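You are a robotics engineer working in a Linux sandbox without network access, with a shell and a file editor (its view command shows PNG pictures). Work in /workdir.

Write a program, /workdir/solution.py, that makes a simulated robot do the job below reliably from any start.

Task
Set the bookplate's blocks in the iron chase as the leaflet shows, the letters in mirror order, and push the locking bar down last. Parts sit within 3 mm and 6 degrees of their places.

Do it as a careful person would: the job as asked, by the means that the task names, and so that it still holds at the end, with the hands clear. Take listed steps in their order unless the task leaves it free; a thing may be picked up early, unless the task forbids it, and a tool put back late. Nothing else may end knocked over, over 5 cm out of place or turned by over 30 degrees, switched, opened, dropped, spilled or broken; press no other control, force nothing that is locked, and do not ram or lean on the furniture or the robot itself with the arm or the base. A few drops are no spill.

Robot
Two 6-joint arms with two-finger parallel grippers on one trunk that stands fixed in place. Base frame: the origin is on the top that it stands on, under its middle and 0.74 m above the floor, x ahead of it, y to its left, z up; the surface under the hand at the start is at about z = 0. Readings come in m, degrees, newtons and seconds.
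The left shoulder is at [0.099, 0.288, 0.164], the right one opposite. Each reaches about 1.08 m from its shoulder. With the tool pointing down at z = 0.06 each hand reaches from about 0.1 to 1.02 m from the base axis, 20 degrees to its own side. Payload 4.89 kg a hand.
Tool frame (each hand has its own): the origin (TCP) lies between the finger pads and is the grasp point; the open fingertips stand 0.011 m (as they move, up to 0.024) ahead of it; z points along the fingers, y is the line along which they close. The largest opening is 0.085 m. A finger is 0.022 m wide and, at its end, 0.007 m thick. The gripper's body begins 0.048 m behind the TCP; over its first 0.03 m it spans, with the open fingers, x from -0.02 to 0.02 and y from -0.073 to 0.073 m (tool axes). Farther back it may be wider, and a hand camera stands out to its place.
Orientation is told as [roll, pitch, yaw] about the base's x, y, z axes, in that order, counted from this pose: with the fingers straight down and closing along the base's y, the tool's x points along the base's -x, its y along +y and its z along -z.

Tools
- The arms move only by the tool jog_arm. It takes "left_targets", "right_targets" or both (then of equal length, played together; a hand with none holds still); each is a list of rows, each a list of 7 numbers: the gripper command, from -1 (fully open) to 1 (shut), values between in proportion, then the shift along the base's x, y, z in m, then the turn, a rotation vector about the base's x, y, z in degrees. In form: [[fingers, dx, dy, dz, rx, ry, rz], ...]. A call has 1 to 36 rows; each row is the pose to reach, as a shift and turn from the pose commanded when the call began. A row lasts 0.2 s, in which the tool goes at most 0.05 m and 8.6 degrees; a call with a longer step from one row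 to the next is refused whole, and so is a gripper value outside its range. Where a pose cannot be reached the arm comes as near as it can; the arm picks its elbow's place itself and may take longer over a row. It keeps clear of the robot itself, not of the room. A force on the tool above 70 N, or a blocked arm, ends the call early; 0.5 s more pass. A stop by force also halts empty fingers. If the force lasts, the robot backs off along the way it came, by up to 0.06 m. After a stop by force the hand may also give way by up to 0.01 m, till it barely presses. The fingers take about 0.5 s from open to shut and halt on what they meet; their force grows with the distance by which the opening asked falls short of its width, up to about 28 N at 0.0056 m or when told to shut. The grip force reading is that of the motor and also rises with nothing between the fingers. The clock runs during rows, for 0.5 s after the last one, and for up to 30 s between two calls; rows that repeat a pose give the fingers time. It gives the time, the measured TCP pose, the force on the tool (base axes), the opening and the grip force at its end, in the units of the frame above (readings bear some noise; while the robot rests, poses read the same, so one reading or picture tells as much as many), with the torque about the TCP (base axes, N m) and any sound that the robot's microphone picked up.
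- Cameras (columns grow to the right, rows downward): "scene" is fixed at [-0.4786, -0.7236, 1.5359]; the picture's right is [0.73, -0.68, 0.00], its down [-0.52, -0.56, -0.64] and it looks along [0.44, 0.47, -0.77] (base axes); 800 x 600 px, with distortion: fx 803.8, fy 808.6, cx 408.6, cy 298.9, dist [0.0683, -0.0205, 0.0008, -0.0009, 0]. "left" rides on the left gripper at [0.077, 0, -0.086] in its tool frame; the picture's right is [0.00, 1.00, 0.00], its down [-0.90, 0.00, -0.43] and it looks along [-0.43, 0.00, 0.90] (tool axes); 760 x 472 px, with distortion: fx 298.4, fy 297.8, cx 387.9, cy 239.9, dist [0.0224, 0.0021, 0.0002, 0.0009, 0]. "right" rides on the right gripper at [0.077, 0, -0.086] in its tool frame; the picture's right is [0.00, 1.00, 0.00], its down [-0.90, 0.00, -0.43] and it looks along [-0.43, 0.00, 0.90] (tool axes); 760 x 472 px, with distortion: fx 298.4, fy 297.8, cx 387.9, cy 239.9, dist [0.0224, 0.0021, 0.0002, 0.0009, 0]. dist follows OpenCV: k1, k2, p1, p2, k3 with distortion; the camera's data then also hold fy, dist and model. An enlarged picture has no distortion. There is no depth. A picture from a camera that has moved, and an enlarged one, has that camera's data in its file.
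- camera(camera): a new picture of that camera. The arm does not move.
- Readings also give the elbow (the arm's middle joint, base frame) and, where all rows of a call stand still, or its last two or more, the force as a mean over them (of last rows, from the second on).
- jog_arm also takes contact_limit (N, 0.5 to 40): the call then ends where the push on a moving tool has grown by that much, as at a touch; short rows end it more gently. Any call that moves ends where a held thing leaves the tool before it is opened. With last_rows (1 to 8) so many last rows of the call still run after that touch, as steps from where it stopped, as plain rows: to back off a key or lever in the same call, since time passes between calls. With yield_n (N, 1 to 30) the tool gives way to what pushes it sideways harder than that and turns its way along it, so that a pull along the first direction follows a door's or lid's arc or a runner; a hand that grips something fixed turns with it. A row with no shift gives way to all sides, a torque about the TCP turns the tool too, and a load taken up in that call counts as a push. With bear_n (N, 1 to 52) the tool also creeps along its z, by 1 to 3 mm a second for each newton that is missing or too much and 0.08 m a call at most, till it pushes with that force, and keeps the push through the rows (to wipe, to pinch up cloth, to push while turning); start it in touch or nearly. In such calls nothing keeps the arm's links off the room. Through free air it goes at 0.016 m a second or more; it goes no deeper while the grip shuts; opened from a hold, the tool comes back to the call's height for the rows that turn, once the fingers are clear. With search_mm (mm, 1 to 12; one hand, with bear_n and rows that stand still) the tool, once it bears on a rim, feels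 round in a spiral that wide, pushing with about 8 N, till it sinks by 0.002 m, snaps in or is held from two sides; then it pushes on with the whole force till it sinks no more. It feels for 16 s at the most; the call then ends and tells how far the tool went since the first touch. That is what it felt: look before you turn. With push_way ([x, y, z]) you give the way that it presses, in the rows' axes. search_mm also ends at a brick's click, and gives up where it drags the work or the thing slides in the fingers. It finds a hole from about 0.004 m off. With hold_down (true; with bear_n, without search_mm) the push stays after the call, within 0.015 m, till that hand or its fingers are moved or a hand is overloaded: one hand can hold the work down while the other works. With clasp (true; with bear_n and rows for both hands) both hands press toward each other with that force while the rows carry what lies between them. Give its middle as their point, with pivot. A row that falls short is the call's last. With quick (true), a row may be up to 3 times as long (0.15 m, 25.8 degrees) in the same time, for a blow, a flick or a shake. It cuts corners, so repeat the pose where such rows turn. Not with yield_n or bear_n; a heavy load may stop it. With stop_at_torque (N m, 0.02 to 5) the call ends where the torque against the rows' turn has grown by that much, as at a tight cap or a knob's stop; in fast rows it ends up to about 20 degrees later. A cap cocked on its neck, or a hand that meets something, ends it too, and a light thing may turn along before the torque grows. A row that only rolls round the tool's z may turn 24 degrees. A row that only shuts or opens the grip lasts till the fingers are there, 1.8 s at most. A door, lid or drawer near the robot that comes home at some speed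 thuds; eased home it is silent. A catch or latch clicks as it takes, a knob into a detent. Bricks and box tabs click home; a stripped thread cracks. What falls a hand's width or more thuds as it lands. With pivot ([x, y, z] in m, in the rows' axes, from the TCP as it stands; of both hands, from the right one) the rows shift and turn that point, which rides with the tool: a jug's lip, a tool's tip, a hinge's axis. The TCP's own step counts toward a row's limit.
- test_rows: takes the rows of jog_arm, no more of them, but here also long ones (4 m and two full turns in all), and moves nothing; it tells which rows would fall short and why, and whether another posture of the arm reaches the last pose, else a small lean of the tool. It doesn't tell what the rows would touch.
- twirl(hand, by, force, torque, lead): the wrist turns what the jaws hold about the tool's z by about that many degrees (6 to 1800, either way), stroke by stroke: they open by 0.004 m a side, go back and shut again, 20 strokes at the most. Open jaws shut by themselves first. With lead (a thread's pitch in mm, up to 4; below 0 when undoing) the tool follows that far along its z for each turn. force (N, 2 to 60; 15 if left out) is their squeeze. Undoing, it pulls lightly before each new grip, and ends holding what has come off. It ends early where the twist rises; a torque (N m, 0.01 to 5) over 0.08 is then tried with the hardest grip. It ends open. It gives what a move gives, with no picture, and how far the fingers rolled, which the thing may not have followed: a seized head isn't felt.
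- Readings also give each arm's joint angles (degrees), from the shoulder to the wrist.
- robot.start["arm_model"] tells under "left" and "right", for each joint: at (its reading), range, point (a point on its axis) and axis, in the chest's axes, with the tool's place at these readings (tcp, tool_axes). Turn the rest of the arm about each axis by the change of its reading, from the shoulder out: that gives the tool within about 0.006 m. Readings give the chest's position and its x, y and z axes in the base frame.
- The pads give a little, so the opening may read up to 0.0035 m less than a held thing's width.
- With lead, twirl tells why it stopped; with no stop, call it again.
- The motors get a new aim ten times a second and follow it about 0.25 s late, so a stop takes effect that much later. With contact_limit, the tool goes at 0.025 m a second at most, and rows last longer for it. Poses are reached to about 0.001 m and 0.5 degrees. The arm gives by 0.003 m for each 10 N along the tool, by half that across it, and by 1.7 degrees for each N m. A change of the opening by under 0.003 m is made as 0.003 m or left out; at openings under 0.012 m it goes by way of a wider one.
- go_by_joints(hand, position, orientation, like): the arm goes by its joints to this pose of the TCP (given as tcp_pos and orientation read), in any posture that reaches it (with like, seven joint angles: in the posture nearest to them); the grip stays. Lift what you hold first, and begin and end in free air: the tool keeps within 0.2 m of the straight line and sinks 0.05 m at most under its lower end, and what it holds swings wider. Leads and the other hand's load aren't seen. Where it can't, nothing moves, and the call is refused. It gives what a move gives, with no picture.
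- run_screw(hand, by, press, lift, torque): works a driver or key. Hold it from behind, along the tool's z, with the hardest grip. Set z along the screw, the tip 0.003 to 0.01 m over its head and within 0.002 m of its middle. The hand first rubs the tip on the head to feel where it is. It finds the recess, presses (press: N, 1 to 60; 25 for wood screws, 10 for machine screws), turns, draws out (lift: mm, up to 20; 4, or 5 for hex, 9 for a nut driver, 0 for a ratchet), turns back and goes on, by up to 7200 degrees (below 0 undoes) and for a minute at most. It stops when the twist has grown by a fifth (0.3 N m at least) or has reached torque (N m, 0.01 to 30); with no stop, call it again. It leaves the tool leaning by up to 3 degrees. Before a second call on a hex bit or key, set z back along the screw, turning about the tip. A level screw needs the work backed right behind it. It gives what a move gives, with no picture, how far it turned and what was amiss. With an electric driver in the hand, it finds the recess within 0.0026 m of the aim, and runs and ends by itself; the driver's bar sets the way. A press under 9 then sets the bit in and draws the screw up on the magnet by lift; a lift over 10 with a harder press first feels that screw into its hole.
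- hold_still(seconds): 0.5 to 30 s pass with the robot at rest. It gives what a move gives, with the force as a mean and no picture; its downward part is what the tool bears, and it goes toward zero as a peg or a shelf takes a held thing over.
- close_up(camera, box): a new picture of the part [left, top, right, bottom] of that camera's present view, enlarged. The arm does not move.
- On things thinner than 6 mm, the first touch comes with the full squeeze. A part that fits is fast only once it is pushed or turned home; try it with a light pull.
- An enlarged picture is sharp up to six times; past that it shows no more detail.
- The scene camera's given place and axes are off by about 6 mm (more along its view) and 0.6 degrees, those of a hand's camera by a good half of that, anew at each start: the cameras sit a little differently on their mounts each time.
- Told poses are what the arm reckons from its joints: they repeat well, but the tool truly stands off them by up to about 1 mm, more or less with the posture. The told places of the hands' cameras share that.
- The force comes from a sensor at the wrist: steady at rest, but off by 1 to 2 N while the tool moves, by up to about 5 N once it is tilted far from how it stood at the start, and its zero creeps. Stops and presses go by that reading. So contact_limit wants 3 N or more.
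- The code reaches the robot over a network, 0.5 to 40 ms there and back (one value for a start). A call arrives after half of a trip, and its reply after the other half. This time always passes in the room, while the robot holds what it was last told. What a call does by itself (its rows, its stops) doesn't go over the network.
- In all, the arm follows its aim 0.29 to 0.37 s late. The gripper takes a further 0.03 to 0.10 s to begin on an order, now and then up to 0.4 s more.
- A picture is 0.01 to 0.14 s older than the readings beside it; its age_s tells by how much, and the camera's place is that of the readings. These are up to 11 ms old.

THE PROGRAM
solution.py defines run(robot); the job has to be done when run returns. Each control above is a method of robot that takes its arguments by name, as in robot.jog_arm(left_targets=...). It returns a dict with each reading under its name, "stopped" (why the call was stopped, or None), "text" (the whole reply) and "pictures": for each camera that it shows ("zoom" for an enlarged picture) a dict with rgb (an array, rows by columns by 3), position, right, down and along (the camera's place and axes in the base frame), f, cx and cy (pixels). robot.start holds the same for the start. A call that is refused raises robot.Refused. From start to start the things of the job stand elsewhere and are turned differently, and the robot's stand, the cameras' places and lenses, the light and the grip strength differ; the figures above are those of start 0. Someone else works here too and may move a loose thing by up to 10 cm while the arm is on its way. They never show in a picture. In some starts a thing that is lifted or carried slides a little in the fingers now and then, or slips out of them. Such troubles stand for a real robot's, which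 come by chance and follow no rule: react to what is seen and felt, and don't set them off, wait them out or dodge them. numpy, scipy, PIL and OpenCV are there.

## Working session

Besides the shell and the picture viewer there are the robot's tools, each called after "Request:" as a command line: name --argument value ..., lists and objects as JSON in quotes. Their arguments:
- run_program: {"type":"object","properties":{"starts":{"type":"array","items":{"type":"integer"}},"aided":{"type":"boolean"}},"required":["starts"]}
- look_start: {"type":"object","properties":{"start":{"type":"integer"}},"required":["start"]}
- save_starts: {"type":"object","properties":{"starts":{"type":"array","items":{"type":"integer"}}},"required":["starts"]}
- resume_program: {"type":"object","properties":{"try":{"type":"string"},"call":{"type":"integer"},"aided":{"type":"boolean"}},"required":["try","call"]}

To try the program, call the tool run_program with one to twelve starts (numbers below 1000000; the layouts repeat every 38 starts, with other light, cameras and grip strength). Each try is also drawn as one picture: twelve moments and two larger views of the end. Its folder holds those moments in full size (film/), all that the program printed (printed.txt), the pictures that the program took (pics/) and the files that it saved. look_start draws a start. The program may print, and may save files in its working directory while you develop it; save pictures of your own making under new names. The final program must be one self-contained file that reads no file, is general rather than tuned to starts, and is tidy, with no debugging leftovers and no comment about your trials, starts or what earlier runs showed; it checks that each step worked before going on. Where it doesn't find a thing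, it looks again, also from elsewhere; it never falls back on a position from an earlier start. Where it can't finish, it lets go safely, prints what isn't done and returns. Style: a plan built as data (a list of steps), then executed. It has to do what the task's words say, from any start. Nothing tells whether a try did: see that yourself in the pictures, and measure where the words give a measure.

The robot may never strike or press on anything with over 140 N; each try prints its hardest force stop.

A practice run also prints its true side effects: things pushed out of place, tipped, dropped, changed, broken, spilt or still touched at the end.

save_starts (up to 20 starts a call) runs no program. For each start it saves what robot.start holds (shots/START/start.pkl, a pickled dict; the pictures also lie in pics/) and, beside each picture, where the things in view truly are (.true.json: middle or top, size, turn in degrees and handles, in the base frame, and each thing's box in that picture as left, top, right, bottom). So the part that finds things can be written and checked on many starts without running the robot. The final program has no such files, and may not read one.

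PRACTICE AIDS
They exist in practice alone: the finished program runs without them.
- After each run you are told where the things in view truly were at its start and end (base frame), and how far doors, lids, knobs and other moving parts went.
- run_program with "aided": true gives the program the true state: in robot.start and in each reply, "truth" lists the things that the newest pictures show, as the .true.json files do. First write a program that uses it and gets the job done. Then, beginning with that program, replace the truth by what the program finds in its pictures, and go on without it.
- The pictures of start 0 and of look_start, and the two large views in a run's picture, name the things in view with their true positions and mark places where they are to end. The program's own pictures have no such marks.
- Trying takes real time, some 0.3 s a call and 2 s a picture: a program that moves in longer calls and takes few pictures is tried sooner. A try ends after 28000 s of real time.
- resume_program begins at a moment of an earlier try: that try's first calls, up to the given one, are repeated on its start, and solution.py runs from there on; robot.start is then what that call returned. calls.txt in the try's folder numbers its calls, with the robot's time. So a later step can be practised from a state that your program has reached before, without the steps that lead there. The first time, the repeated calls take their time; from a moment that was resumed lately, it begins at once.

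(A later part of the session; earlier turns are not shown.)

```bash
cd /workdir && cat src/j_grips.py src/k_handle.py
```

```text
# ----------------------------------------------------------------------------------------------
# Grips
# ----------------------------------------------------------------------------------------------

KNOB = np.array([0, 0, 27 * MM])  # the middle of the head of the bar's knob
KNOB_WIDTH = 16 * MM


@dataclass
class Grip:
    """Where the tool stands in a block's frame, and how wide the block is there."""
    tool: Pose
    width: float
    askew: bool = False  # across corners, so the block may turn as the fingers shut

    @staticmethod
    def at(tips, closing, pointing, width, askew=False):
        axes = np.array([np.cross(closing, pointing), closing, pointing]).T
        return Grip(Pose(tips - pointing * tip_lead(width), axes), width, askew)

    def holds_at(self, gap):
        return (8 * MM if self.askew else self.width - 4 * MM) < gap < self.width + 2 * MM


@dataclass
class Transfer:
    """A way to lift a part and lay it down with its direction `up` on top."""
    cost: float
    grip: Grip
    up: np.ndarray
    tilt: np.ndarray  # a rest of the turn, left for its weight to finish


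def leaning(up, toward, degrees):
    """The direction in which the fingers point when the hand leans to one side."""
    return -up * math.cos(math.radians(degrees)) - toward * math.sin(math.radians(degrees))


def pad_sink(degrees):
    """How far a corner of a leaning fingertip lies under its middle."""
    return PAD_HALF_WIDTH * math.sin(math.radians(abs(degrees)))


def setting_grips(block):
    """Grips with which the fingers stay clear of the walls and of what is set already."""
    x, y, z = block.half
    if block.name == "bar":
        return [Grip.at(KNOB - Z * 5 * MM, closing, -Z, KNOB_WIDTH) for closing in (X, -X)]
    depth = {0: 9 * MM, 1: 8 * MM, 2: 5.5 * MM}[family_of(block)]
    aside = min(0, x - 1.5 * MM - PAD_HALF_WIDTH)
    return [Grip.at(np.array([aside, 0, z - depth]), closing, -Z, 2 * y) for closing in (Y, -Y)]


def shifts(part):
    """Transfers that leave a part on the face that it lies on."""
    block, up = part.block, part.up
    relief = Z * (block.top - block.half[2]) / 2 * bool(block.rims)
    half = block.half + relief
    for grip in setting_grips(block) if part.upright else ():
        yield Transfer(40, grip, up, np.eye(3))
    for axis, skew, lean, lift in itertools.product(
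            [axis for axis in np.eye(3) if not axis @ up], (0, 17, -17, 34, -34),
            (0, 15, -15, 30, -30, 45, -45), (0, 5 * MM)):
        closing = turn(up, skew) @ axis
        side, width = np.cross(up, closing), 2 * np.abs(closing) @ half
        pointing = leaning(up, side, lean)
        tips = relief * (1 - np.abs(up)) + up * (
            lift + max(-5 * MM, 3 * MM + pad_sink(lean) - np.abs(up) @ block.half))
        holds = []
        if width < 0.07 and not (skew and block.radius > 0.05):
            slides = {"strip": (0, 25, -25, 50, -50), "bar": (25, -25, 50, -50)}.get(block.name, (0,))
            holds += [(abs(slide) / 3 + abs(skew), tips + side * slide * MM, width, bool(skew))
                      for slide in slides]
        if block.name == "bar" and part.upright and not lift:
            holds.append((0, KNOB + pointing * 5 * MM, KNOB_WIDTH, False))
        for cost, tips, width, askew in holds:
            cost += abs(lean) / 2 + lift / MM + width / MM / 10 + 10 * (closing @ relief != 0)
            for sense in (1, -1):
                yield Transfer(cost, Grip.at(tips, closing * sense, pointing, width, askew), up, np.eye(3))


def rightings(part):
    """Transfers that give a fallen part a quarter turn toward standing upright."""
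    block, up = part.block, part.up
    by_knob = block.name == "bar"
    for axis in (X, Y) if not part.upright else ():
        width = KNOB_WIDTH if by_knob else 2 * axis @ block.half
        if axis @ up or width > 0.07 or by_knob and (axis[1] or up[2]):
            continue
        side = np.cross(up, axis)
        goals = [Z] if block.crests and not up[2] else [side, -side]
        for goal, lean, rest, lift, sense in itertools.product(
                goals, (0, 15, 30, 42, 57), (0, 9, 17), (0, 5 * MM), (1, -1)):
            tips = up * (lift + max(-5 * MM, 3 * MM + pad_sink(lean) - np.abs(up) @ block.half))
            tips += KNOB if by_knob else goal * max(
                0, 4 * MM + pad_sink(90 - lean - rest) - np.abs(goal) @ block.half)
            yield Transfer(abs(lean - 25) / 2 + rest + lift / MM,
                           Grip.at(tips, axis * sense, leaning(up, goal, lean), width), goal,
                           turn(np.cross(up, goal), rest))


# ----------------------------------------------------------------------------------------------
# Lifting parts and laying them down
# ----------------------------------------------------------------------------------------------

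HOVER = 35 * MM


@dataclass
class Hold:
    """A block in a hand. seat is its pose in the tool's frame."""
    arm: Arm
    block: Block
    grip: Grip
    seat: Pose

    @property
    def pose(self):
        return self.arm.pose @ self.seat

    @property
    def load(self):
        return block_balls(self.block, self.seat)


class Handler(Bench):
    """Finds parts, lifts them and lays them down."""

    def __init__(self, robot):
        super().__init__(robot)
        self.hold = None
        self.upsets = 0   # how often the present step has gone wrong
        self.fumbles = 0  # how many grips in a row have failed
        self.dice = np.random.default_rng(0)

    def whim(self):
        """A random addition to a cost, so that a way that has failed isn't chosen for ever."""
        return self.dice.uniform(0, max(0, self.upsets - 1))

    def find(self, block):
        """The part that is the block, or a fallen one that may turn out to be it."""
        family = family_of(block)
        for _ in range(4):
            for part in [part for part in self.loose if not part.score]:
                self.loose.remove(part)
                seen = self.inspect(part.pose.p, part.block.radius, [family_of(part.block)])
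                if seen:
                    seen.snags = part.snags
            matches = [part for part in self.loose if part.block is block
                       or not part.upright and family_of(part.block) == family]
            if matches:
                return min(matches, key=lambda part: (part.snags, not part.upright, part.block is not block))
            if family not in self.lacking():
                self.loose = [part for part in self.loose if family_of(part.block) != family]
            self.take_stock(self.survey())
        raise Trouble(f"the {block.name} block is not to be found")

    # -- picking up -----------------------------------------------------------------------------

    def approach(self, arm, tool, width, solids):
        """An opening with which the fingers can come down to a grip, and the joint angles there."""
        fits = [(18, 2), (12, 2), (8, 2)] + [(8, 0.7), (5, 0.7), (8, -0.7), (5, -0.7)] * int(self.in_chase(tool.p))
        shut = carried(tool, np.r_[gripper_balls(width), CAMERA_BALLS])
        if (np.linalg.norm((tool([0, 0, -0.24]) - arm.chain.base)[:2]) < 0.22
                or self.room(shut, solids) < (fits[-1][1] - 0.5) * MM):
            return None, None
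        q, poses = arm.chain.solve(tool), [tool.shifted(Z * up) for up in (0, 10 * MM, 20 * MM)]
        for slack, margin in np.array(fits) * MM if q is not None else ():
            if width + slack < FULL_OPENING and self.free(arm, poses, [q] * 3, width + slack, solids, margin):
                return width + slack, q
        return None, None

    def way_down(self, arm, tool, opening):
        self.use(arm)
        arm.fingers = 1 - 2 * opening / FULL_OPENING
        return self.way_to(arm, tool.shifted(Z * HOVER), beyond=[tool])

    def confirm(self, arm, part):
        """Looks from just above whether a part still lies as it did."""
        vertical = np.abs(part.up) > 0.5
        leeway = np.r_[np.where(vertical, 0.5 * MM, 5 * MM), np.where(vertical, 10, 1)]
        view = self.snap(arm, part.pose.p, 2.8 * part.block.radius)
        seen = fitted(part.block, part.pose, [view], leeway=leeway)
        off = part.pose.inv() @ seen.pose
        debug('hover', part.block.name, off.p / MM, np.degrees(rotvec(off.R)), 'fit %.2f like %.2f/%.2f' % (seen.fit, seen.likeness, part.likeness))
        shows = seen.fit > 0.4 or seen.likeness > 0.5 * part.likeness and (
            seen.fit > 0.15 or self.in_chase(part.pose.p))
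        if self.upsets < 4 and (not shows or np.linalg.norm((seen.pose.p - part.pose.p)[:2]) > 4 * MM):
            keep('hover_' + part.block.name, view, part.block, seen.pose)
            raise Trouble(f"the {part.block.name} block no longer lies where it did")

    def pick(self, arm, part, grip, legs):
        tool = part.pose @ grip.tool
        self.follow(arm, legs)
        self.loose.remove(part)
        self.confirm(arm, part)
        self.fumbles += 1
        touched = arm.feel(tool, 3 * MM, limit=5)
        if touched:
            if arm.pose.p[2] - tool.p[2] > 3 * MM:
                raise Trouble(f"the fingers met something on their way to the {part.block.name} block")
            arm.move(arm.pose.shifted(Z * 1 * MM))
        arm.open_to(0)
        debug('gripped', part.block.name, 'gap %.1f of %.1f' % (arm.gap / MM, grip.width / MM), arm.force)
        if not grip.holds_at(arm.gap):
            raise Trouble(f"the fingers missed the {part.block.name} block")
        self.hold = Hold(arm, part.block, grip, arm.pose.inv() @ part.pose if touched else grip.tool.inv())
        self.fumbles = 0
        self.draw_out()
        arm.rise(20 * MM)

    def draw_out(self):
        """Moves the held block from under an arm's collar, where it would catch when lifted."""
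        arm, points = self.hold.arm, self.hold.arm.pose(self.hold.load[:, :3])
        if self.collar_room(points) > 6 * MM:
            return
        lift = Z * np.clip(COLLAR_HEIGHTS[0] - 7 * MM - points[:, 2].max(), 0, 9 * MM)
        outward = heading(self.hold.pose.p - self.arms_for(self.hold.pose.p)[0].chain.base)
        balls, solids = carried(arm.pose, np.r_[gripper_balls(arm.gap), self.hold.load]), self.solids()
        ways = [lift + compass(outward + aside) * far for far in np.arange(4, 50, 4) * MM
                for aside in (0, 25, -25, 50, -50)]
        ways = [way for way in ways if self.collar_room(points + way) > 6 * MM]
        way = max(ways, key=lambda way: min(0.0, self.room(balls + np.r_[way, 0], solids)), default=lift)
        debug('draw out', way / MM)
        start = arm.pose
        arm.play([start.shifted(lift)] + arm.line(start.shifted(lift), start.shifted(way), 3 * MM),
                 contact_limit=8)

    # -- laying down ----------------------------------------------------------------------------

    def let_go(self, by):
        arm, self.hold = self.hold.arm, None
        arm.open_to(arm.gap + by)
        arm.rise(HOVER)

    def clearings(self, near, solids):
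        """Free places on the table and on the boards, as (x, y, height), the best first."""
        spots = np.stack(np.meshgrid(np.arange(0.14, 0.47, 0.02), np.arange(-0.5, 0.51, 0.02), [0.0]),
                         -1).reshape(-1, 3)
        edge = np.full(len(spots), 1.0)
        for board in self.boards:
            spots[board.covers(spots), 2] = BOARD_HEIGHT
            beyond = np.abs(board.pose.inv()(spots))[:, :2] - board.half[:2]
            edge = np.minimum(edge, np.abs(beyond.max(axis=1)))
        things = [solid for solid in solids if all(solid is not board for board in self.boards)]
        space = np.min([solid.distance(spots + Z * 5 * MM) for solid in things], axis=0)
        reach = np.min([np.linalg.norm(spots - arm.chain.base, axis=1) for arm in self.arms], axis=0)
        good = (edge > 25 * MM) & (space > 36 * MM) & (reach > 0.2) & (self.leaflet.distance(spots) > 0.08)
        cost = (np.linalg.norm(spots - near, axis=1) - 6 * np.minimum(space, 0.07)
                - 3 * np.minimum(edge, 0.04) + 0.2 * (reach < 0.29))
        return spots[good][np.argsort(cost[good])]

    def handy(self, part, solids):
        """Whether a part that lay so could be taken up for its next move."""
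        grips = setting_grips(part.block) if part.upright else [
            way.grip for way in rightings(part) if 15 < way.cost < 17 or way.cost < 3]
        return any(self.approach(arm, part.pose @ grip.tool, grip.width, solids)[0]
                   for arm in self.arms for grip in grips)

    def landings(self, arm, block, transfer, start, solids):
        """Poses on free places in which a block can be let go."""
        grip, axes = transfer.grip, turning(transfer.up, Z) @ transfer.tilt
        lying = Pose(-Z * (block.corners @ axes[2]).min(), axes)
        hand = np.r_[gripper_balls(grip.width + 16 * MM), gripper_balls(grip.width), CAMERA_BALLS]
        if self.room(carried(lying @ grip.tool, hand), []) < 2 * MM:
            return
        footprint = lying(block_balls(block, Pose())[:, :3]) * [1, 1, 0]
        halo = footprint + np.sign(footprint) * 10 * MM + Z * 3 * MM
        now = heading((start.R @ (axes @ grip.tool.R).T)[:, 0])
        for spot in self.clearings(start.p * [1, 1, 0], solids)[:160:2]:
            for spin in (0, 45, -45, 90, -90, 135, -135, 180):
                place = Pose(spot, turn(Z, now + spin))
                pose, tool = place @ lying, place @ lying @ grip.tool
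                if (np.linalg.norm((tool([0, 0, -0.24]) - arm.chain.base)[:2]) < 0.27
                        or spot[2] > 0 and not any(board.covers(place(footprint * 0.8)).all() for board in self.boards)
                        or self.room(np.c_[place(halo), np.zeros(len(halo))], solids) < 2.5 * MM
                        or self.room(carried(tool, hand), solids) < 2 * MM):
                    continue
                q = arm.chain.solve(tool)
                if (q is not None and arm.chain.solve(tool.shifted(Z * 0.2), q) is not None
                        and self.free(arm, [tool], [q], grip.width, solids, 2 * MM)
                        and self.handy(Part(block, Pose(pose.p, pose.R @ transfer.tilt.T)), solids)):
                    yield pose

    def put_down(self, transfer):
        """Lays the held block on a free place."""
        arm, block = self.hold.arm, self.hold.block
        for pose in itertools.islice(self.landings(arm, block, transfer, arm.pose, self.solids()), 20):
            tool = pose @ transfer.grip.tool
            legs = self.way_to(arm, tool.shifted(Z * 20 * MM), self.hold.load, beyond=[tool])
            if legs:
                self.follow(arm, legs)
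                touched = arm.feel(tool.shifted(-Z * 8 * MM), 1.5 * MM)
                debug('put down', block.name, pose.p / MM, touched, (arm.pose.p - tool.p) / MM)
                self.let_go(16 * MM)
                self.loose.append(Part(block, Pose(pose.p, pose.R @ transfer.tilt.T)))
                return
        raise Trouble("there is no free place to lay a block on")

    def restage(self, part):
        """Stands a part up, or moves it to where it is easier to take. Returns whether it did."""
        solids = self.solids(but=part)
        for kind in (rightings, shifts):
            options = {arm: [] for arm in self.arms_for(part.pose.p)}
            for transfer, (rank, arm) in itertools.product(kind(part), enumerate(options)):
                tool = part.pose @ transfer.grip.tool
                opening, q = self.approach(arm, tool, transfer.grip.width, solids)
                if opening:
                    tight = max(0, 45 - self.elbow_room(arm, carried(tool, gripper_balls(opening)), q) / MM)
                    cost = (transfer.cost + 3 * tight + 15 * rank - (opening - transfer.grip.width) / MM
                            + 15 * self.whim())
                    options[arm].append((cost, transfer, tool, opening))
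            for arm in sorted(options, key=lambda arm: min([math.inf] + [way[0] for way in options[arm]])):
                for _, transfer, tool, opening in sorted(options[arm], key=lambda way: way[0])[:30]:
                    if next(self.landings(arm, part.block, transfer, tool, solids), None):
                        legs = self.way_down(arm, tool, opening)
                        if legs:
                            debug('restage', kind.__name__, part.block.name, arm.side, 'lean %.0f' % angle_between(tool.R[:, 2], -Z), transfer.up, 'left %.0f' % angle_between(transfer.tilt @ transfer.up, transfer.up), 'askew', transfer.grip.askew)
                            self.pick(arm, part, transfer.grip, legs)
                            self.put_down(transfer)
                            return True
        return False

    def make_handy(self, part):
        """Restages a part, or else a neighbour that may be in the fingers' way."""
        near = sorted(self.loose, key=lambda other: np.linalg.norm(other.pose.p - part.pose.p))
        for other in near[:3]:
            if (np.linalg.norm(other.pose.p - part.pose.p) < part.block.radius + other.block.radius + 0.05
                    and self.restage(other)):
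                return
        part.snags, part.score = part.snags + 1, 0.0
        raise Trouble(f"the {part.block.name} block can't be gripped where it lies")

    def clear_hands(self):
        """Lays down what is held, and raises the hand."""
        for arm in [arm for arm in self.arms if arm not in self.parked]:
            if self.hold and self.hold.grip.holds_at(arm.gap):
                arm.rise(max(0.01, 0.04 - arm.pose(self.hold.load[:, :3])[:, 2].min()))
                up = Part(self.hold.block, self.hold.pose).up
                self.put_down(Transfer(0, Grip(self.hold.seat.inv(), arm.gap), up, np.eye(3)))
            else:
                if arm.fingers > 0.99 and arm.gap > 3 * MM:
                    arm.open_to(arm.gap + 8 * MM)
                arm.rise(max(0.0, 0.09 - arm.pose.p[2]))
        self.hold = None
```

```bash
cd /workdir && cat src/l_job.py src/x_debug.py
```

```text
# ----------------------------------------------------------------------------------------------
# The job
# ----------------------------------------------------------------------------------------------

class Compositor(Handler):
    """Carries out the plan. Offsets from a block's place are in mm, along the chase's axes."""

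    # -- bringing a block to the chase ----------------------------------------------------------

    def fetch(self, part, step):
        """Picks a part up in the way that its setting needs. Returns whether that was possible."""
        block, solids = part.block, self.solids(but=part)
        if block is not step.block or not part.upright or not part.flat and block.colour == BROWN:
            return False
        poses = [part.pose @ Pose(R=turn(Z, half)) for half in ((0, 180) if block.two_way else (0,))]
        for arm in self.arms_for(part.pose.p)[::-1 if self.upsets % 3 == 2 else 1]:
            ways = []
            for grip in setting_grips(block):
                there = self.chase @ step.place @ grip.tool
                q_there = self.approach(arm, there.shifted(Z * 20 * MM), grip.width, [self.leaflet])[1]
                if q_there is None or abs(q_there[5]) > math.radians(168):
                    continue
                for pose in poses:
                    opening, q = self.approach(arm, pose @ grip.tool, grip.width, solids)
                    if opening:
                        cost = abs(q_there[5] - q[5]) - opening / MM / 5 + 2 * self.whim()
                        ways.append((cost, grip, pose, opening))
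            for _, grip, pose, opening in sorted(ways, key=lambda way: way[0]):
                legs = self.way_down(arm, pose @ grip.tool, opening)
                if legs:
                    part.pose = pose
                    self.pick(arm, part, grip, legs)
                    return True
        return False

    def tool_for(self, step, u=0.0, v=0.0, up=0.0, dip=0.0):
        """The tool pose with the held block off its place, its right end lower than its left by dip."""
        off = Pose(np.array([u, v, up]) * MM, turn(Y, math.degrees(dip * MM / 2 / step.block.half[0])))
        return self.chase @ step.place @ off @ self.hold.seat.inv()

    def offset(self, step):
        return (self.chase @ step.place).inv()(self.hold.pose.p) / MM

    def carry_over(self, step):
        """Brings the held block near its place, where no other wood shows behind it."""
        hold = self.hold
        wood = [solid for part in self.parts for solid in solids_of(part)] + self.boards + [Chase.label(self.chase)]
        outline = hold.seat(block_balls(hold.block, Pose())[:, :3] * (1 + 3 * MM / hold.block.half))
        outline = outline[outline[:, 0] > -25 * MM]

        def clutter(tool):
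            eye = tool(CAMERA.p)
            rays = tool(outline) - eye
            behind = np.array([eye + rays * (z - eye[2]) / rays[:, 2:] for z in (0.004, 0.012, 0.018, 0.025)])
            return np.mean(np.min([solid.distance(behind) for solid in wood], axis=(0, 1)) < 2 * MM)

        offsets = [(-5, -4)] if hold.block.rims else itertools.product(range(-65, 26, 15), range(-64, 0, 10))
        tools = [(300 * clutter(self.tool_for(step, u, v, 34)) + math.hypot(u, v), self.tool_for(step, u, v, 34))
                 for u, v in offsets]
        for _, tool in sorted(tools, key=lambda option: option[0])[:12]:
            legs = self.way_to(hold.arm, tool, hold.load, beyond=[self.tool_for(step)])
            if legs:
                return self.follow(hold.arm, legs)
        raise Trouble("there is no clear way to the chase")

    def check_chase(self):
        """Looks past the held block at the chase. One view tells its turn well, but not its place."""
        held = np.c_[self.hold.arm.pose(self.hold.load[:, :3]), np.full(len(self.hold.load), 8 * MM)]
        pose, fit = self.measure_chase([self.snap(self.hold.arm, self.chase.p, 0.5, held)])
        if fit > 0.55:
            moved = np.linalg.norm(pose.p - self.chase.p) > 5 * MM
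            self.chase = Pose(pose.p if moved else self.chase.p, pose.R)
        elif fit < 0.25 and self.upsets < 2:
            raise Trouble("the chase is no longer where it was")

    def check_hold(self):
        """Measures how the block sits across the fingers; how deep it sits is felt later."""
        hold, block = self.hold, self.hold.block
        far_end = carried(hold.arm.pose, np.array([[-75, 0, -5, 50]]) * MM)
        view = self.snap(hold.arm, hold.pose.p, 2.6 * block.radius, far_end)
        closing = np.abs(hold.seat.R[1]) > 0.7
        leeway = np.r_[np.where(closing, 0.5, 4) * MM,
                       np.where(closing, 10, [0.02, 0.02, 3 if block.name == "bar" else 0.7])]
        pose = fit_pose(block, hold.pose, [view], np.array([3, 2.5, 2]) * MM, leeway)[0]
        seen = fitted(block, pose, [view], leeway=leeway)
        off = hold.pose.inv() @ seen.pose
        debug('in hand', block.name, off.p / MM, np.degrees(rotvec(off.R)), '%.2f/%.2f' % (seen.fit, seen.likeness))
        if seen.fit > 0.4:
            hold.seat = hold.seat @ Pose(off.p * [1, 1, 0], turn(Z, off.yaw))
        elif seen.likeness < 0.2 and self.upsets < 2:
            raise Trouble(f"the {block.name} block has slid in the fingers")

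    # -- setting it -----------------------------------------------------------------------------

    def bump(self, step, way, back, beyond=6):
        """Moves the held block along one of the chase's axes until it touches, and a little back."""
        arm, along = self.hold.arm, self.chase.R @ way
        for _ in range(2):
            touched = arm.feel(arm.pose.shifted(along * (beyond - self.offset(step) @ way) * MM))
            debug('  bump', way, touched, self.offset(step), arm.force)
            if not touched:
                arm.move(arm.pose.shifted(-along * (beyond + 2) * MM), 3 * MM)
                raise Trouble(f"the {step.block.name} block met nothing at its place")
            if self.offset(step) @ way > -2.5:
                break
        if back:
            arm.move(arm.pose.shifted(-along * back * MM))

    def lower(self, step, up, pace=2 * MM):
        """Lowers the held block to a height over the chase's floor."""
        arm = self.hold.arm
        if arm.feel(arm.pose.shifted(Z * (up - self.offset(step)[2]) * MM), pace):
            debug('  blocked', self.offset(step), arm.force)
            if self.offset(step)[2] > up + 6.5:
                raise Trouble(f"something is in the way of the {step.block.name} block")
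            arm.move(arm.pose.shifted(Z * 1.5 * MM))

    def bring_down(self, step, u, v, up):
        self.hold.arm.move(self.tool_for(step, u, v, 32))
        self.lower(step, up)

    def slide_in(self, step):
        """Sets a block against its right neighbour and the row before it."""
        if step.way == "drop":
            self.bring_down(step, -5, -4, 15)
            self.bump(step, X, back=0.6)
            self.lower(step, 3, 1 * MM)
        else:
            self.bring_down(step, -6, -4, 3)
            self.bump(step, X, back=0.15)
        self.bump(step, Y, back=0.15)
        self.bump(step, -Z, back=0)
        self.let_go(8 * MM)

    def dip_in(self, step, high, limit):
        """Brings a full-length part in from a height: right end first and up to the wall, then level."""
        def seesaw(ends, limit):
            u, v, _ = self.offset(step)
            return self.hold.arm.play([self.tool_for(step, u, v, (left + right) / 2, left - right)
                                       for left, right in ends], contact_limit=limit)

        if seesaw(np.linspace((high, high), (high, 5.5), 12), 4):
            debug('  dip blocked', self.offset(step))
            raise Trouble(f"something is in the way of the {step.block.name} block")
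        self.bump(step, X, back=0.4)
        blocked = seesaw(np.linspace((high, 5.5), (5.5, 5.5), 14), limit)
        debug('  levelled', blocked, self.offset(step), 'tilt %.1f' % self.hold.pose.tilt, self.hold.arm.force)

    def lay_strip(self, step):
        """Lays the strip in with room for the fingers, then pushes it up to the ornaments."""
        arm = self.hold.arm
        self.bring_down(step, -7, -15, 19)
        self.dip_in(step, 19, limit=4)
        self.lower(step, 3, 1 * MM)
        self.bump(step, -Z, back=0)
        if self.offset(step)[2] > 3.5:
            raise Trouble("the strip doesn't reach the floor")
        self.let_go(8 * MM)
        self.push_strip(arm, step)

    def push_strip(self, arm, step):
        """Pushes the strip to the head with both fingers, wide apart."""
        arm.fingers, ahead = -0.8, self.chase.R[:, 1]
        tips = step.place.p - Y * (step.block.half[1] + PAD_HALF_WIDTH) - Z * 3.5 * MM
        for closing in (X, -X):
            tool = self.chase @ Grip.at(tips, closing, -Z, 0.9 * FULL_OPENING).tool
            behind = tool.shifted(-ahead * 22 * MM)
            legs = self.way_to(arm, behind.shifted(Z * 32 * MM), beyond=[behind, tool])
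            if legs:
                self.follow(arm, legs)
                if arm.feel(behind, 2 * MM):
                    raise Trouble("the fingers can't get behind the strip")
                arm.feel(tool.shifted(-ahead * 3 * MM), 1.5 * MM)
                touched = arm.feel(tool.shifted(ahead * 4 * MM))
                debug('  pushed', touched, (self.chase.R.T @ (arm.pose.p - tool.p)) / MM, arm.force)
                arm.move(arm.pose.shifted(-ahead * 3 * MM))
                arm.rise(HOVER)
                return
        raise Trouble("the strip is out of reach")

    def fit_bar(self, step):
        """Brings the bar in along the letters, as far as it goes without force."""
        arm = self.hold.arm
        self.bring_down(step, -4, -4, 15)
        touched = arm.feel(self.tool_for(step, -4, 1.2, 15), limit=4)
        debug('  beside', touched, self.offset(step), arm.force)
        self.dip_in(step, 15, limit=6)
        touched = arm.feel(self.tool_for(step, *self.offset(step)[:2], 4), limit=6)
        debug('  down', touched, self.offset(step), arm.force)
        if self.offset(step)[2] > 9:
            raise Trouble("the bar doesn't enter its channel")
        self.let_go(16 * MM)

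    def insert(self, step):
        self.carry_over(step)
        self.check_chase()
        self.check_hold()
        {"slide": self.slide_in, "drop": self.slide_in, "lay": self.lay_strip, "fit": self.fit_bar}[step.way](step)

    def press_bar(self, step):
        """Pushes the bar down by its knob. Returns how far the bar still stands proud."""
        knob = (self.chase @ step.place)(Z * step.block.top)
        for arm in sorted(self.arms, key=lambda arm: arm in self.parked):
            for yaw in heading(-arm.pose.R[:, 0]) + np.array([0, 90, -90, 180]):
                tool = Pose(knob + Z * tip_lead(0), turn(Z, yaw) @ TOOL_DOWN)
                self.use(arm).fingers = 1.0
                legs = self.way_to(arm, tool.shifted(Z * 25 * MM), beyond=[tool])
                if legs:
                    self.follow(arm, legs)
                    arm.open_to(0)
                    if not arm.feel(tool.shifted(-Z * 3 * MM), 1 * MM, limit=4):
                        raise Trouble("the bar's knob isn't under the fingers")
                    debug('  knob at', (arm.pose.p - tool.p) / MM)
                    if arm.pose.p[2] - tool.p[2] > 10 * MM:
                        arm.rise(HOVER)
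                        return 10
                    return (arm.press(50).p[2] - tool.p[2]) / MM
        raise Trouble("the bar's knob is out of reach")

    # -- checking -------------------------------------------------------------------------------

    def reading(self, step, views):
        """The step's block as it shows about its place, or None; and whether it sits there."""
        place = self.chase @ step.place
        part = read_face(step.block, place, views, 8)
        (u, v, up), spin = place.inv()(part.pose.p) / MM, wrap(part.pose.yaw - place.yaw)
        sits = (part.likeness > (0.24 if step in self.done else 0.33)
                and abs(u) < 3.5 and -2.5 < v < 4.5 and up < 1 and abs(spin) < 5)
        if sits and step.block.rims and step not in self.done:
            rivals = [read_face(block, place @ Pose(R=turn(Z, half)), views, 4).likeness
                      for block in map(BLOCKS.get, FAMILIES[family_of(step.block)]) if block.rims for half in (0, 180)]
            if max(rivals) > part.likeness + 0.08:
                debug('  rival', step.block.name, part.likeness, np.array(rivals) * 100)
                return None, False
        if sits != (step in self.done):
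            debug('  proof', sits, step.block.name, np.array([u, v, up, spin]), 'like %.2f' % part.likeness)
        part.pose = part.pose.shifted(-place.R[:, 1] * max(0, v) * MM)  # the row before stops it there
        part.score, part.flat = 1.0, True
        return (part if part.likeness > 0.4 else None), sits

    def buried(self, step):
        """Whether a loose part lies on top of a step's block."""
        top = Solid(self.chase @ step.place.shifted(Z * 0.03), step.block.half * [1, 1, 0] + Z * 0.02)
        return any(part.pose.p[2] > 21 * MM and top.distance(block_balls(part.block, part.pose)[:, :3]).min() < 3 * MM
                   for part in self.loose)

    def proofread(self, expected):
        """Notes which steps are done: those up to the first block that is out of place."""
        arm = min(self.arms, key=lambda arm: arm in self.parked)
        steps = [step for step in PLAN if step.way != "press"]
        arm.fingers, views = -1.0, []
        readings = {step: (None, True) for step in self.done if self.buried(step)}
        for azimuth in (0, 90):
            views = self.view_pair(arm, self.chase.p + Z * 0.02, 0.22, self.chase.yaw + azimuth, 14, views)
            pose, fit = self.measure_chase(views) if views else (None, 0)
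            if fit < 0.5:
                raise Trouble("the chase is no longer where it was")
            self.chase = pose
            for count, step in enumerate(steps):
                if count >= expected and not all(sits for _, sits in readings.values()):
                    break
                if not readings.get(step, (None, False))[1]:
                    readings[step] = self.reading(step, views[-2:])
            done = list(itertools.takewhile(lambda step: readings.get(step, (None, False))[1], steps))
            if len(done) >= min(expected, len(steps)):
                break
        self.done = done
        read = {step: part for step, (part, sits) in readings.items() if part or step in done}
        self.loose = [other for other in self.loose if all(
            np.linalg.norm(other.pose.p - (self.chase @ step.place).p) > 10 * MM for step in read)]
        self.loose += [part for step, part in read.items() if step not in done]
        if len(done) < min(expected, len(steps)):
            print(f"The {steps[len(done)].block.name} block is not in its place.")

    def take_bearings(self):
        """Empties the hands and finds out how everything stands."""
        self.clear_hands()
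        views = self.survey()
        for arm in sorted(self.arms, key=lambda arm: arm in self.parked):
            if not arm.calibrated:
                self.calibrate(arm)
        self.take_stock(views)
        count = len(self.done)
        self.proofread(count)
        if len(self.done) != count:
            self.take_stock(views)

    # -- the steps in their order ---------------------------------------------------------------

    def advance(self, step):
        """Does a step, or one move that brings it nearer."""
        if step.way == "press":
            proud = self.press_bar(step)
            debug('  proud', proud)
            self.proofread(len(self.done))
            if self.done == PLAN[:-1] and proud < 2:
                self.done.append(step)
            elif self.done == PLAN[:-1] and proud > 6:
                self.loose.append(Part(step.block, self.chase @ self.done.pop().place.shifted(Z * proud * MM), 1.0))
            return
        part = self.find(step.block)
        strays = [other for other in self.loose if other is not part and self.in_chase(other.corners).any()]
        if strays:
            self.make_handy(min(strays, key=lambda other: (
                other.snags, other.pose.p[2] < 21 * MM, self.chase.inv()(other.pose.p)[0])))
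            self.proofread(len(self.done))
        elif step.way == "lay" and part.flat and np.all(np.abs(
                (self.chase @ step.place).inv()(part.corners)) < step.block.half + np.array([4, 19, 3]) * MM):
            arm = self.use(self.arms_for(part.pose.p)[self.upsets % 2])
            self.loose.remove(part)
            self.push_strip(arm, step)
            self.proofread(len(self.done) + 1)
        elif self.fumbles % 3 < 2 and self.fetch(part, step):
            self.insert(step)
            self.proofread(len(self.done) + 1)
        else:
            self.make_handy(part)

    def carry_out(self):
        """Works until all steps are done, or until one has used up its attempts."""
        for arm in self.arms:
            arm.rise(max(0.01, 0.34 - arm.pose.p[2]))
            arm.move(arm.pose.shifted(X * min(0.0, 0.55 - arm.pose.p[0])))
        attempts, upsets, unsure = collections.Counter(), collections.Counter(), True
        while self.done != PLAN:
            step = PLAN[len(self.done)]
            attempts[step] += 1
            self.upsets = upsets[step]
            if attempts[step] > 14:
                raise Trouble(f"the attempts to {step} are used up")
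            try:
                if unsure:
                    self.take_bearings()
                else:
                    self.advance(step)
                unsure = False
            except Trouble as trouble:
                print(f"Trying again: {trouble}")
                upsets[step] += 1
                unsure = True

    def withdraw(self):
        """Lets go of what is held, and takes the hands away."""
        try:
            self.clear_hands()
        except Trouble:
            if self.hold:
                self.hold.arm.feel(self.hold.arm.pose.shifted(-Z * self.hold.pose.p[2]), 2 * MM)
                self.let_go(8 * MM)
        for arm in self.arms:
            self.park(arm)


def run(robot):
    compositor = Compositor(robot)
    for task in (compositor.carry_out, compositor.withdraw):
        try:
            task()
        except Trouble as trouble:
            print(f"Stopped: {trouble}")
    todo = PLAN[len(compositor.done):]
    print("Not done: " + ", ".join(map(str, todo)) if todo else "All blocks are set and the bar is locked.")


import time as _time, re, sys as _sys, pickle as _pickle
np.set_printoptions(precision=1, suppress=True, linewidth=170)
_CLOCK = {"t": 0.0, "n": 0, "k": 0}
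_REC = []
_LAST = []
_print = print
def print(*a, **k):
    if a and str(a[0]).startswith(('All', 'Not done')): _LAST.append(a[0][:40])
    _print(*a, **k)
def debug(*a):
    print('%4d %4.0f' % (_CLOCK["n"], _CLOCK["t"]), *a)
def keep(tag, view, shape=None, pose=None):
    im = view.rgb.astype('uint8').copy()
    m = shape and match_edges(view, shape, pose, 0.0005)
    if m:
        for p, w in zip(view.project(pose(m.points)), m.weights):
            cv2.circle(im, tuple(np.int32(p * 16)), 24, (0, 255, 255) if w > .2 else (255, 0, 0), -1, cv2.LINE_AA, 4)
    cv2.imwrite('k%04d_%s.jpg' % (_CLOCK["n"], tag), im[:, :, ::-1])
_pr = lambda p: p and (p.p.copy(), p.R.copy())
_snap = Bench.snap
def _rec_snap(self, arm, target, span, *more):
    raw = {}
    pic = arm.picture
    view = _snap(self, arm, target, span, *more)
    stack, f = [], _sys._getframe(1)
    while f: stack.append(f.f_code.co_name); f = f.f_back
    hold = getattr(self, 'hold', None)
    _REC.append(dict(n=_CLOCK['n'], stack=stack, side=arm.side, told=_pr(view.told), f=view.f, centre=view.centre, screens=np.float32(view.screens),
        jpg=cv2.imencode('.jpg', _CLOCK['raw'][:, :, ::-1], [cv2.IMWRITE_JPEG_QUALITY, 96, cv2.IMWRITE_JPEG_SAMPLING_FACTOR, cv2.IMWRITE_JPEG_SAMPLING_FACTOR_444])[1],
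        target=np.array(target), span=span, chase=_pr(self.chase), mount=_pr(arm.mount_error), tool=_pr(arm.pose), gap=arm.gap,
        loose=[(p.block.name, _pr(p.pose)) for p in self.loose], placed=[PLAN.index(s) for s in self.done],
        boards=[(_pr(b.pose), b.half) for b in self.boards], leaflet=(_pr(self.leaflet.pose), self.leaflet.half),
        truth=_CLOCK.get('truth'), hold=hold and (hold.block.name, _pr(hold.seat))))
    return view
Bench.snap = _rec_snap
class _Spy:
    def __init__(s, r): s.r = r; s.start = r.start; s.Refused = r.Refused
    def __getattr__(s, n):
        def call(**k):
            rep = getattr(s.r, n)(**k); _CLOCK["n"] += 1; _CLOCK["t"] = rep.get("time", _CLOCK["t"])
            if n == 'close_up': _CLOCK['truth'] = rep.get('truth'); _CLOCK['raw'] = np.uint8(rep['pictures']['zoom']['rgb'])
            if n == 'jog_arm':
                odd = [l for l in rep['text'].split('\n') if not re.match(r'(time|left_|right_|chest|stopped)', l) and 'joints allow' not in l and l.strip()]
                if odd or rep['stopped'] and 'force on the tool changed' not in rep['stopped']:
                    debug('   reply:', rep['stopped'], '|', ' '.join(odd)[:300], '|', {k: v for k, v in rep.items() if k.endswith(('tcp_pos', 'gap'))})
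            return rep
        return call
_run = run
def run(robot):
    import traceback
    t0 = _time.time()
    try: _run(_Spy(robot))
    except Exception: traceback.print_exc(file=_sys.stdout)
    _pickle.dump(_REC, open('rec.pkl', 'wb'))
    debug('END cpu %.0f wall %.0f' % (_time.process_time(), _time.time() - t0))
    print('.' * 2400, 'END calls', _CLOCK['n'], _LAST[-1:])
```

```bash
cd /workdir && cp -r src tmp/src_026_with_debug; for n in 100 105 110 120; do echo -n "$n: "; cat src/[a-l]_*.py | grep -v 'debug(' | awk -v n=$n 'length>n' | wc -l; done; python3 -m pyflakes --version; python3 -m black --version; python3 -m pycodestyle --version; cat ed.py; cat lg
```

```text
100: 98
105: 48
110: 15
120: 1
def sub(f,a,b):
    s=open('/workdir/src/'+f).read(); assert s.count(a)==1,(f,a,s.count(a)); open('/workdir/src/'+f,'w').write(s.replace(a,b))
def between(f,a,z,b):
    "replace from a up to (not including) z"
    s=open('/workdir/src/'+f).read(); assert s.count(a)==1,(f,a,s.count(a)); i=s.index(a); j=s.index(z,i+1) if z else len(s)
    open('/workdir/src/'+f,'w').write(s[:i]+b+s[j:])
#!/bin/bash
# lg RUN [from_call] [to_call]
awk -v a=${2:-0} -v b=${3:-99999} '{ if ($1 ~ /^[0-9]+$/) n=$1; if (n>=a && n<=b) print }' runs/$1/printed.txt | grep -v "reply: None | the\|reply: None | \(left\|right\)\|joints allow.*None\|test:\|force on the tool changed\|reply: None" | cut -c1-${W:-150} | grep -v '^ *$'
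python3.13: No module named pyflakes
python3.13: No module named black
python3.13: No module named pycodestyle
```

```bash
cd /workdir && awk 'length>110 && !/debug\(/ {print FILENAME":"FNR": "$0}' src/[a-l]_*.py; cat src/x_drop.py
```

```text
src/e_shapes.py:168:         across *= max(2.2, 0.7 * MM * size / (2.4 * self.radius)) / (np.linalg.norm(across, axis=1, keepdims=True) + 1e-9)
src/g_room.py:205:             thick, thicker = (cv2.morphologyEx(mask, cv2.MORPH_OPEN, np.ones((n, n), np.uint8)) for n in (3, 5))
src/g_room.py:237:                     circles.insert(len(circles) - (not solid), (np.add(cell, (left, top)), block.radius + 8 * MM))
src/h_bench.py:265:         if not self.chase or np.linalg.norm(chase.p - self.chase.p) > 6 * MM or chase.degrees_to(self.chase) > 4:
src/h_bench.py:274:             options = [(self.chase.p + Z * (height + up) - compass(out + spin + more) * back, out + spin + more)
src/h_bench.py:341:                 across = best.pose.R[:, 2] if 40 < best.pose.tilt < 140 else np.cross(Z, views[0].pose.p - spot)
src/h_bench.py:342:                 views = self.view_pair(arm, best.pose.p, span, heading(across), 18 if best.upright else 35, views)
src/k_handle.py:63:         fits = [(18, 2), (12, 2), (8, 2)] + [(8, 0.7), (5, 0.7), (8, -0.7), (5, -0.7)] * int(self.in_chase(tool.p))
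src/k_handle.py:176:                         or spot[2] > 0 and not any(board.covers(place(footprint * 0.8)).all() for board in self.boards)
src/l_job.py:49:         wood = [solid for part in self.parts for solid in solids_of(part)] + self.boards + [Chase.label(self.chase)]
src/l_job.py:60:         tools = [(300 * clutter(self.tool_for(step, u, v, 34)) + math.hypot(u, v), self.tool_for(step, u, v, 34))
src/l_job.py:200:         {"slide": self.slide_in, "drop": self.slide_in, "lay": self.lay_strip, "fit": self.fit_bar}[step.way](step)
src/l_job.py:233:                       for block in map(BLOCKS.get, FAMILIES[family_of(step.block)]) if block.rims for half in (0, 180)]
src/l_job.py:246:         return any(part.pose.p[2] > 21 * MM and top.distance(block_balls(part.block, part.pose)[:, :3]).min() < 3 * MM
src/l_job.py:301:                 self.loose.append(Part(step.block, self.chase @ self.done.pop().place.shifted(Z * proud * MM), 1.0))

_insert = Compositor.insert
_DROP = {}
def _drop_insert(self, step):
    if not _DROP:
        rng = np.random.default_rng(int(abs(self.chase.p[0] * 1e7)))
        _DROP.update(rng=rng, steps=set(rng.choice(np.arange(1, 14), 3, replace=False)))
    k, rng, arm = PLAN.index(step), _DROP['rng'], self.hold.arm
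    if k not in _DROP['steps']:
        return _insert(self, step)
    _DROP['steps'].remove(k)
    for _ in range(30):
        near = PLAN[rng.integers(0, k)]
        at = self.chase([near.u + rng.uniform(-1, 1) * (near.block.half[0] + 0.005), near.v + rng.uniform(-1, 1) * (near.block.half[1] + 0.005), 0])
        tool = Pose(at + Z * (0.042 + rng.uniform(0, 0.015) + step.block.half[2]), turn(Z, rng.uniform(-60, 60)) @ self.hold.pose.R) @ self.hold.seat.inv()
        way = compass(rng.uniform(0, 360)) * rng.uniform(0.005, 0.03)
        legs = self.way_to(arm, tool.shifted(-way * 2), self.hold.load, beyond=[tool.shifted(way * 2)])
        if legs: break
    self.follow(arm, legs)
    rows = arm.rows([tool.shifted(way * j) for j in (-1, 0, 1, 2, 2, 2)])
    for row in rows[arm.side + '_targets'][2:]: row[0] = -1.0
    arm.fingers = -1.0
    arm.read(arm.robot.jog_arm(**rows))
    self.hold = None
    debug('SABOTAGE', step.block.name, self.chase.inv()(at) / MM)
    raise Trouble('sabotage')
Compositor.insert = _drop_insert
```

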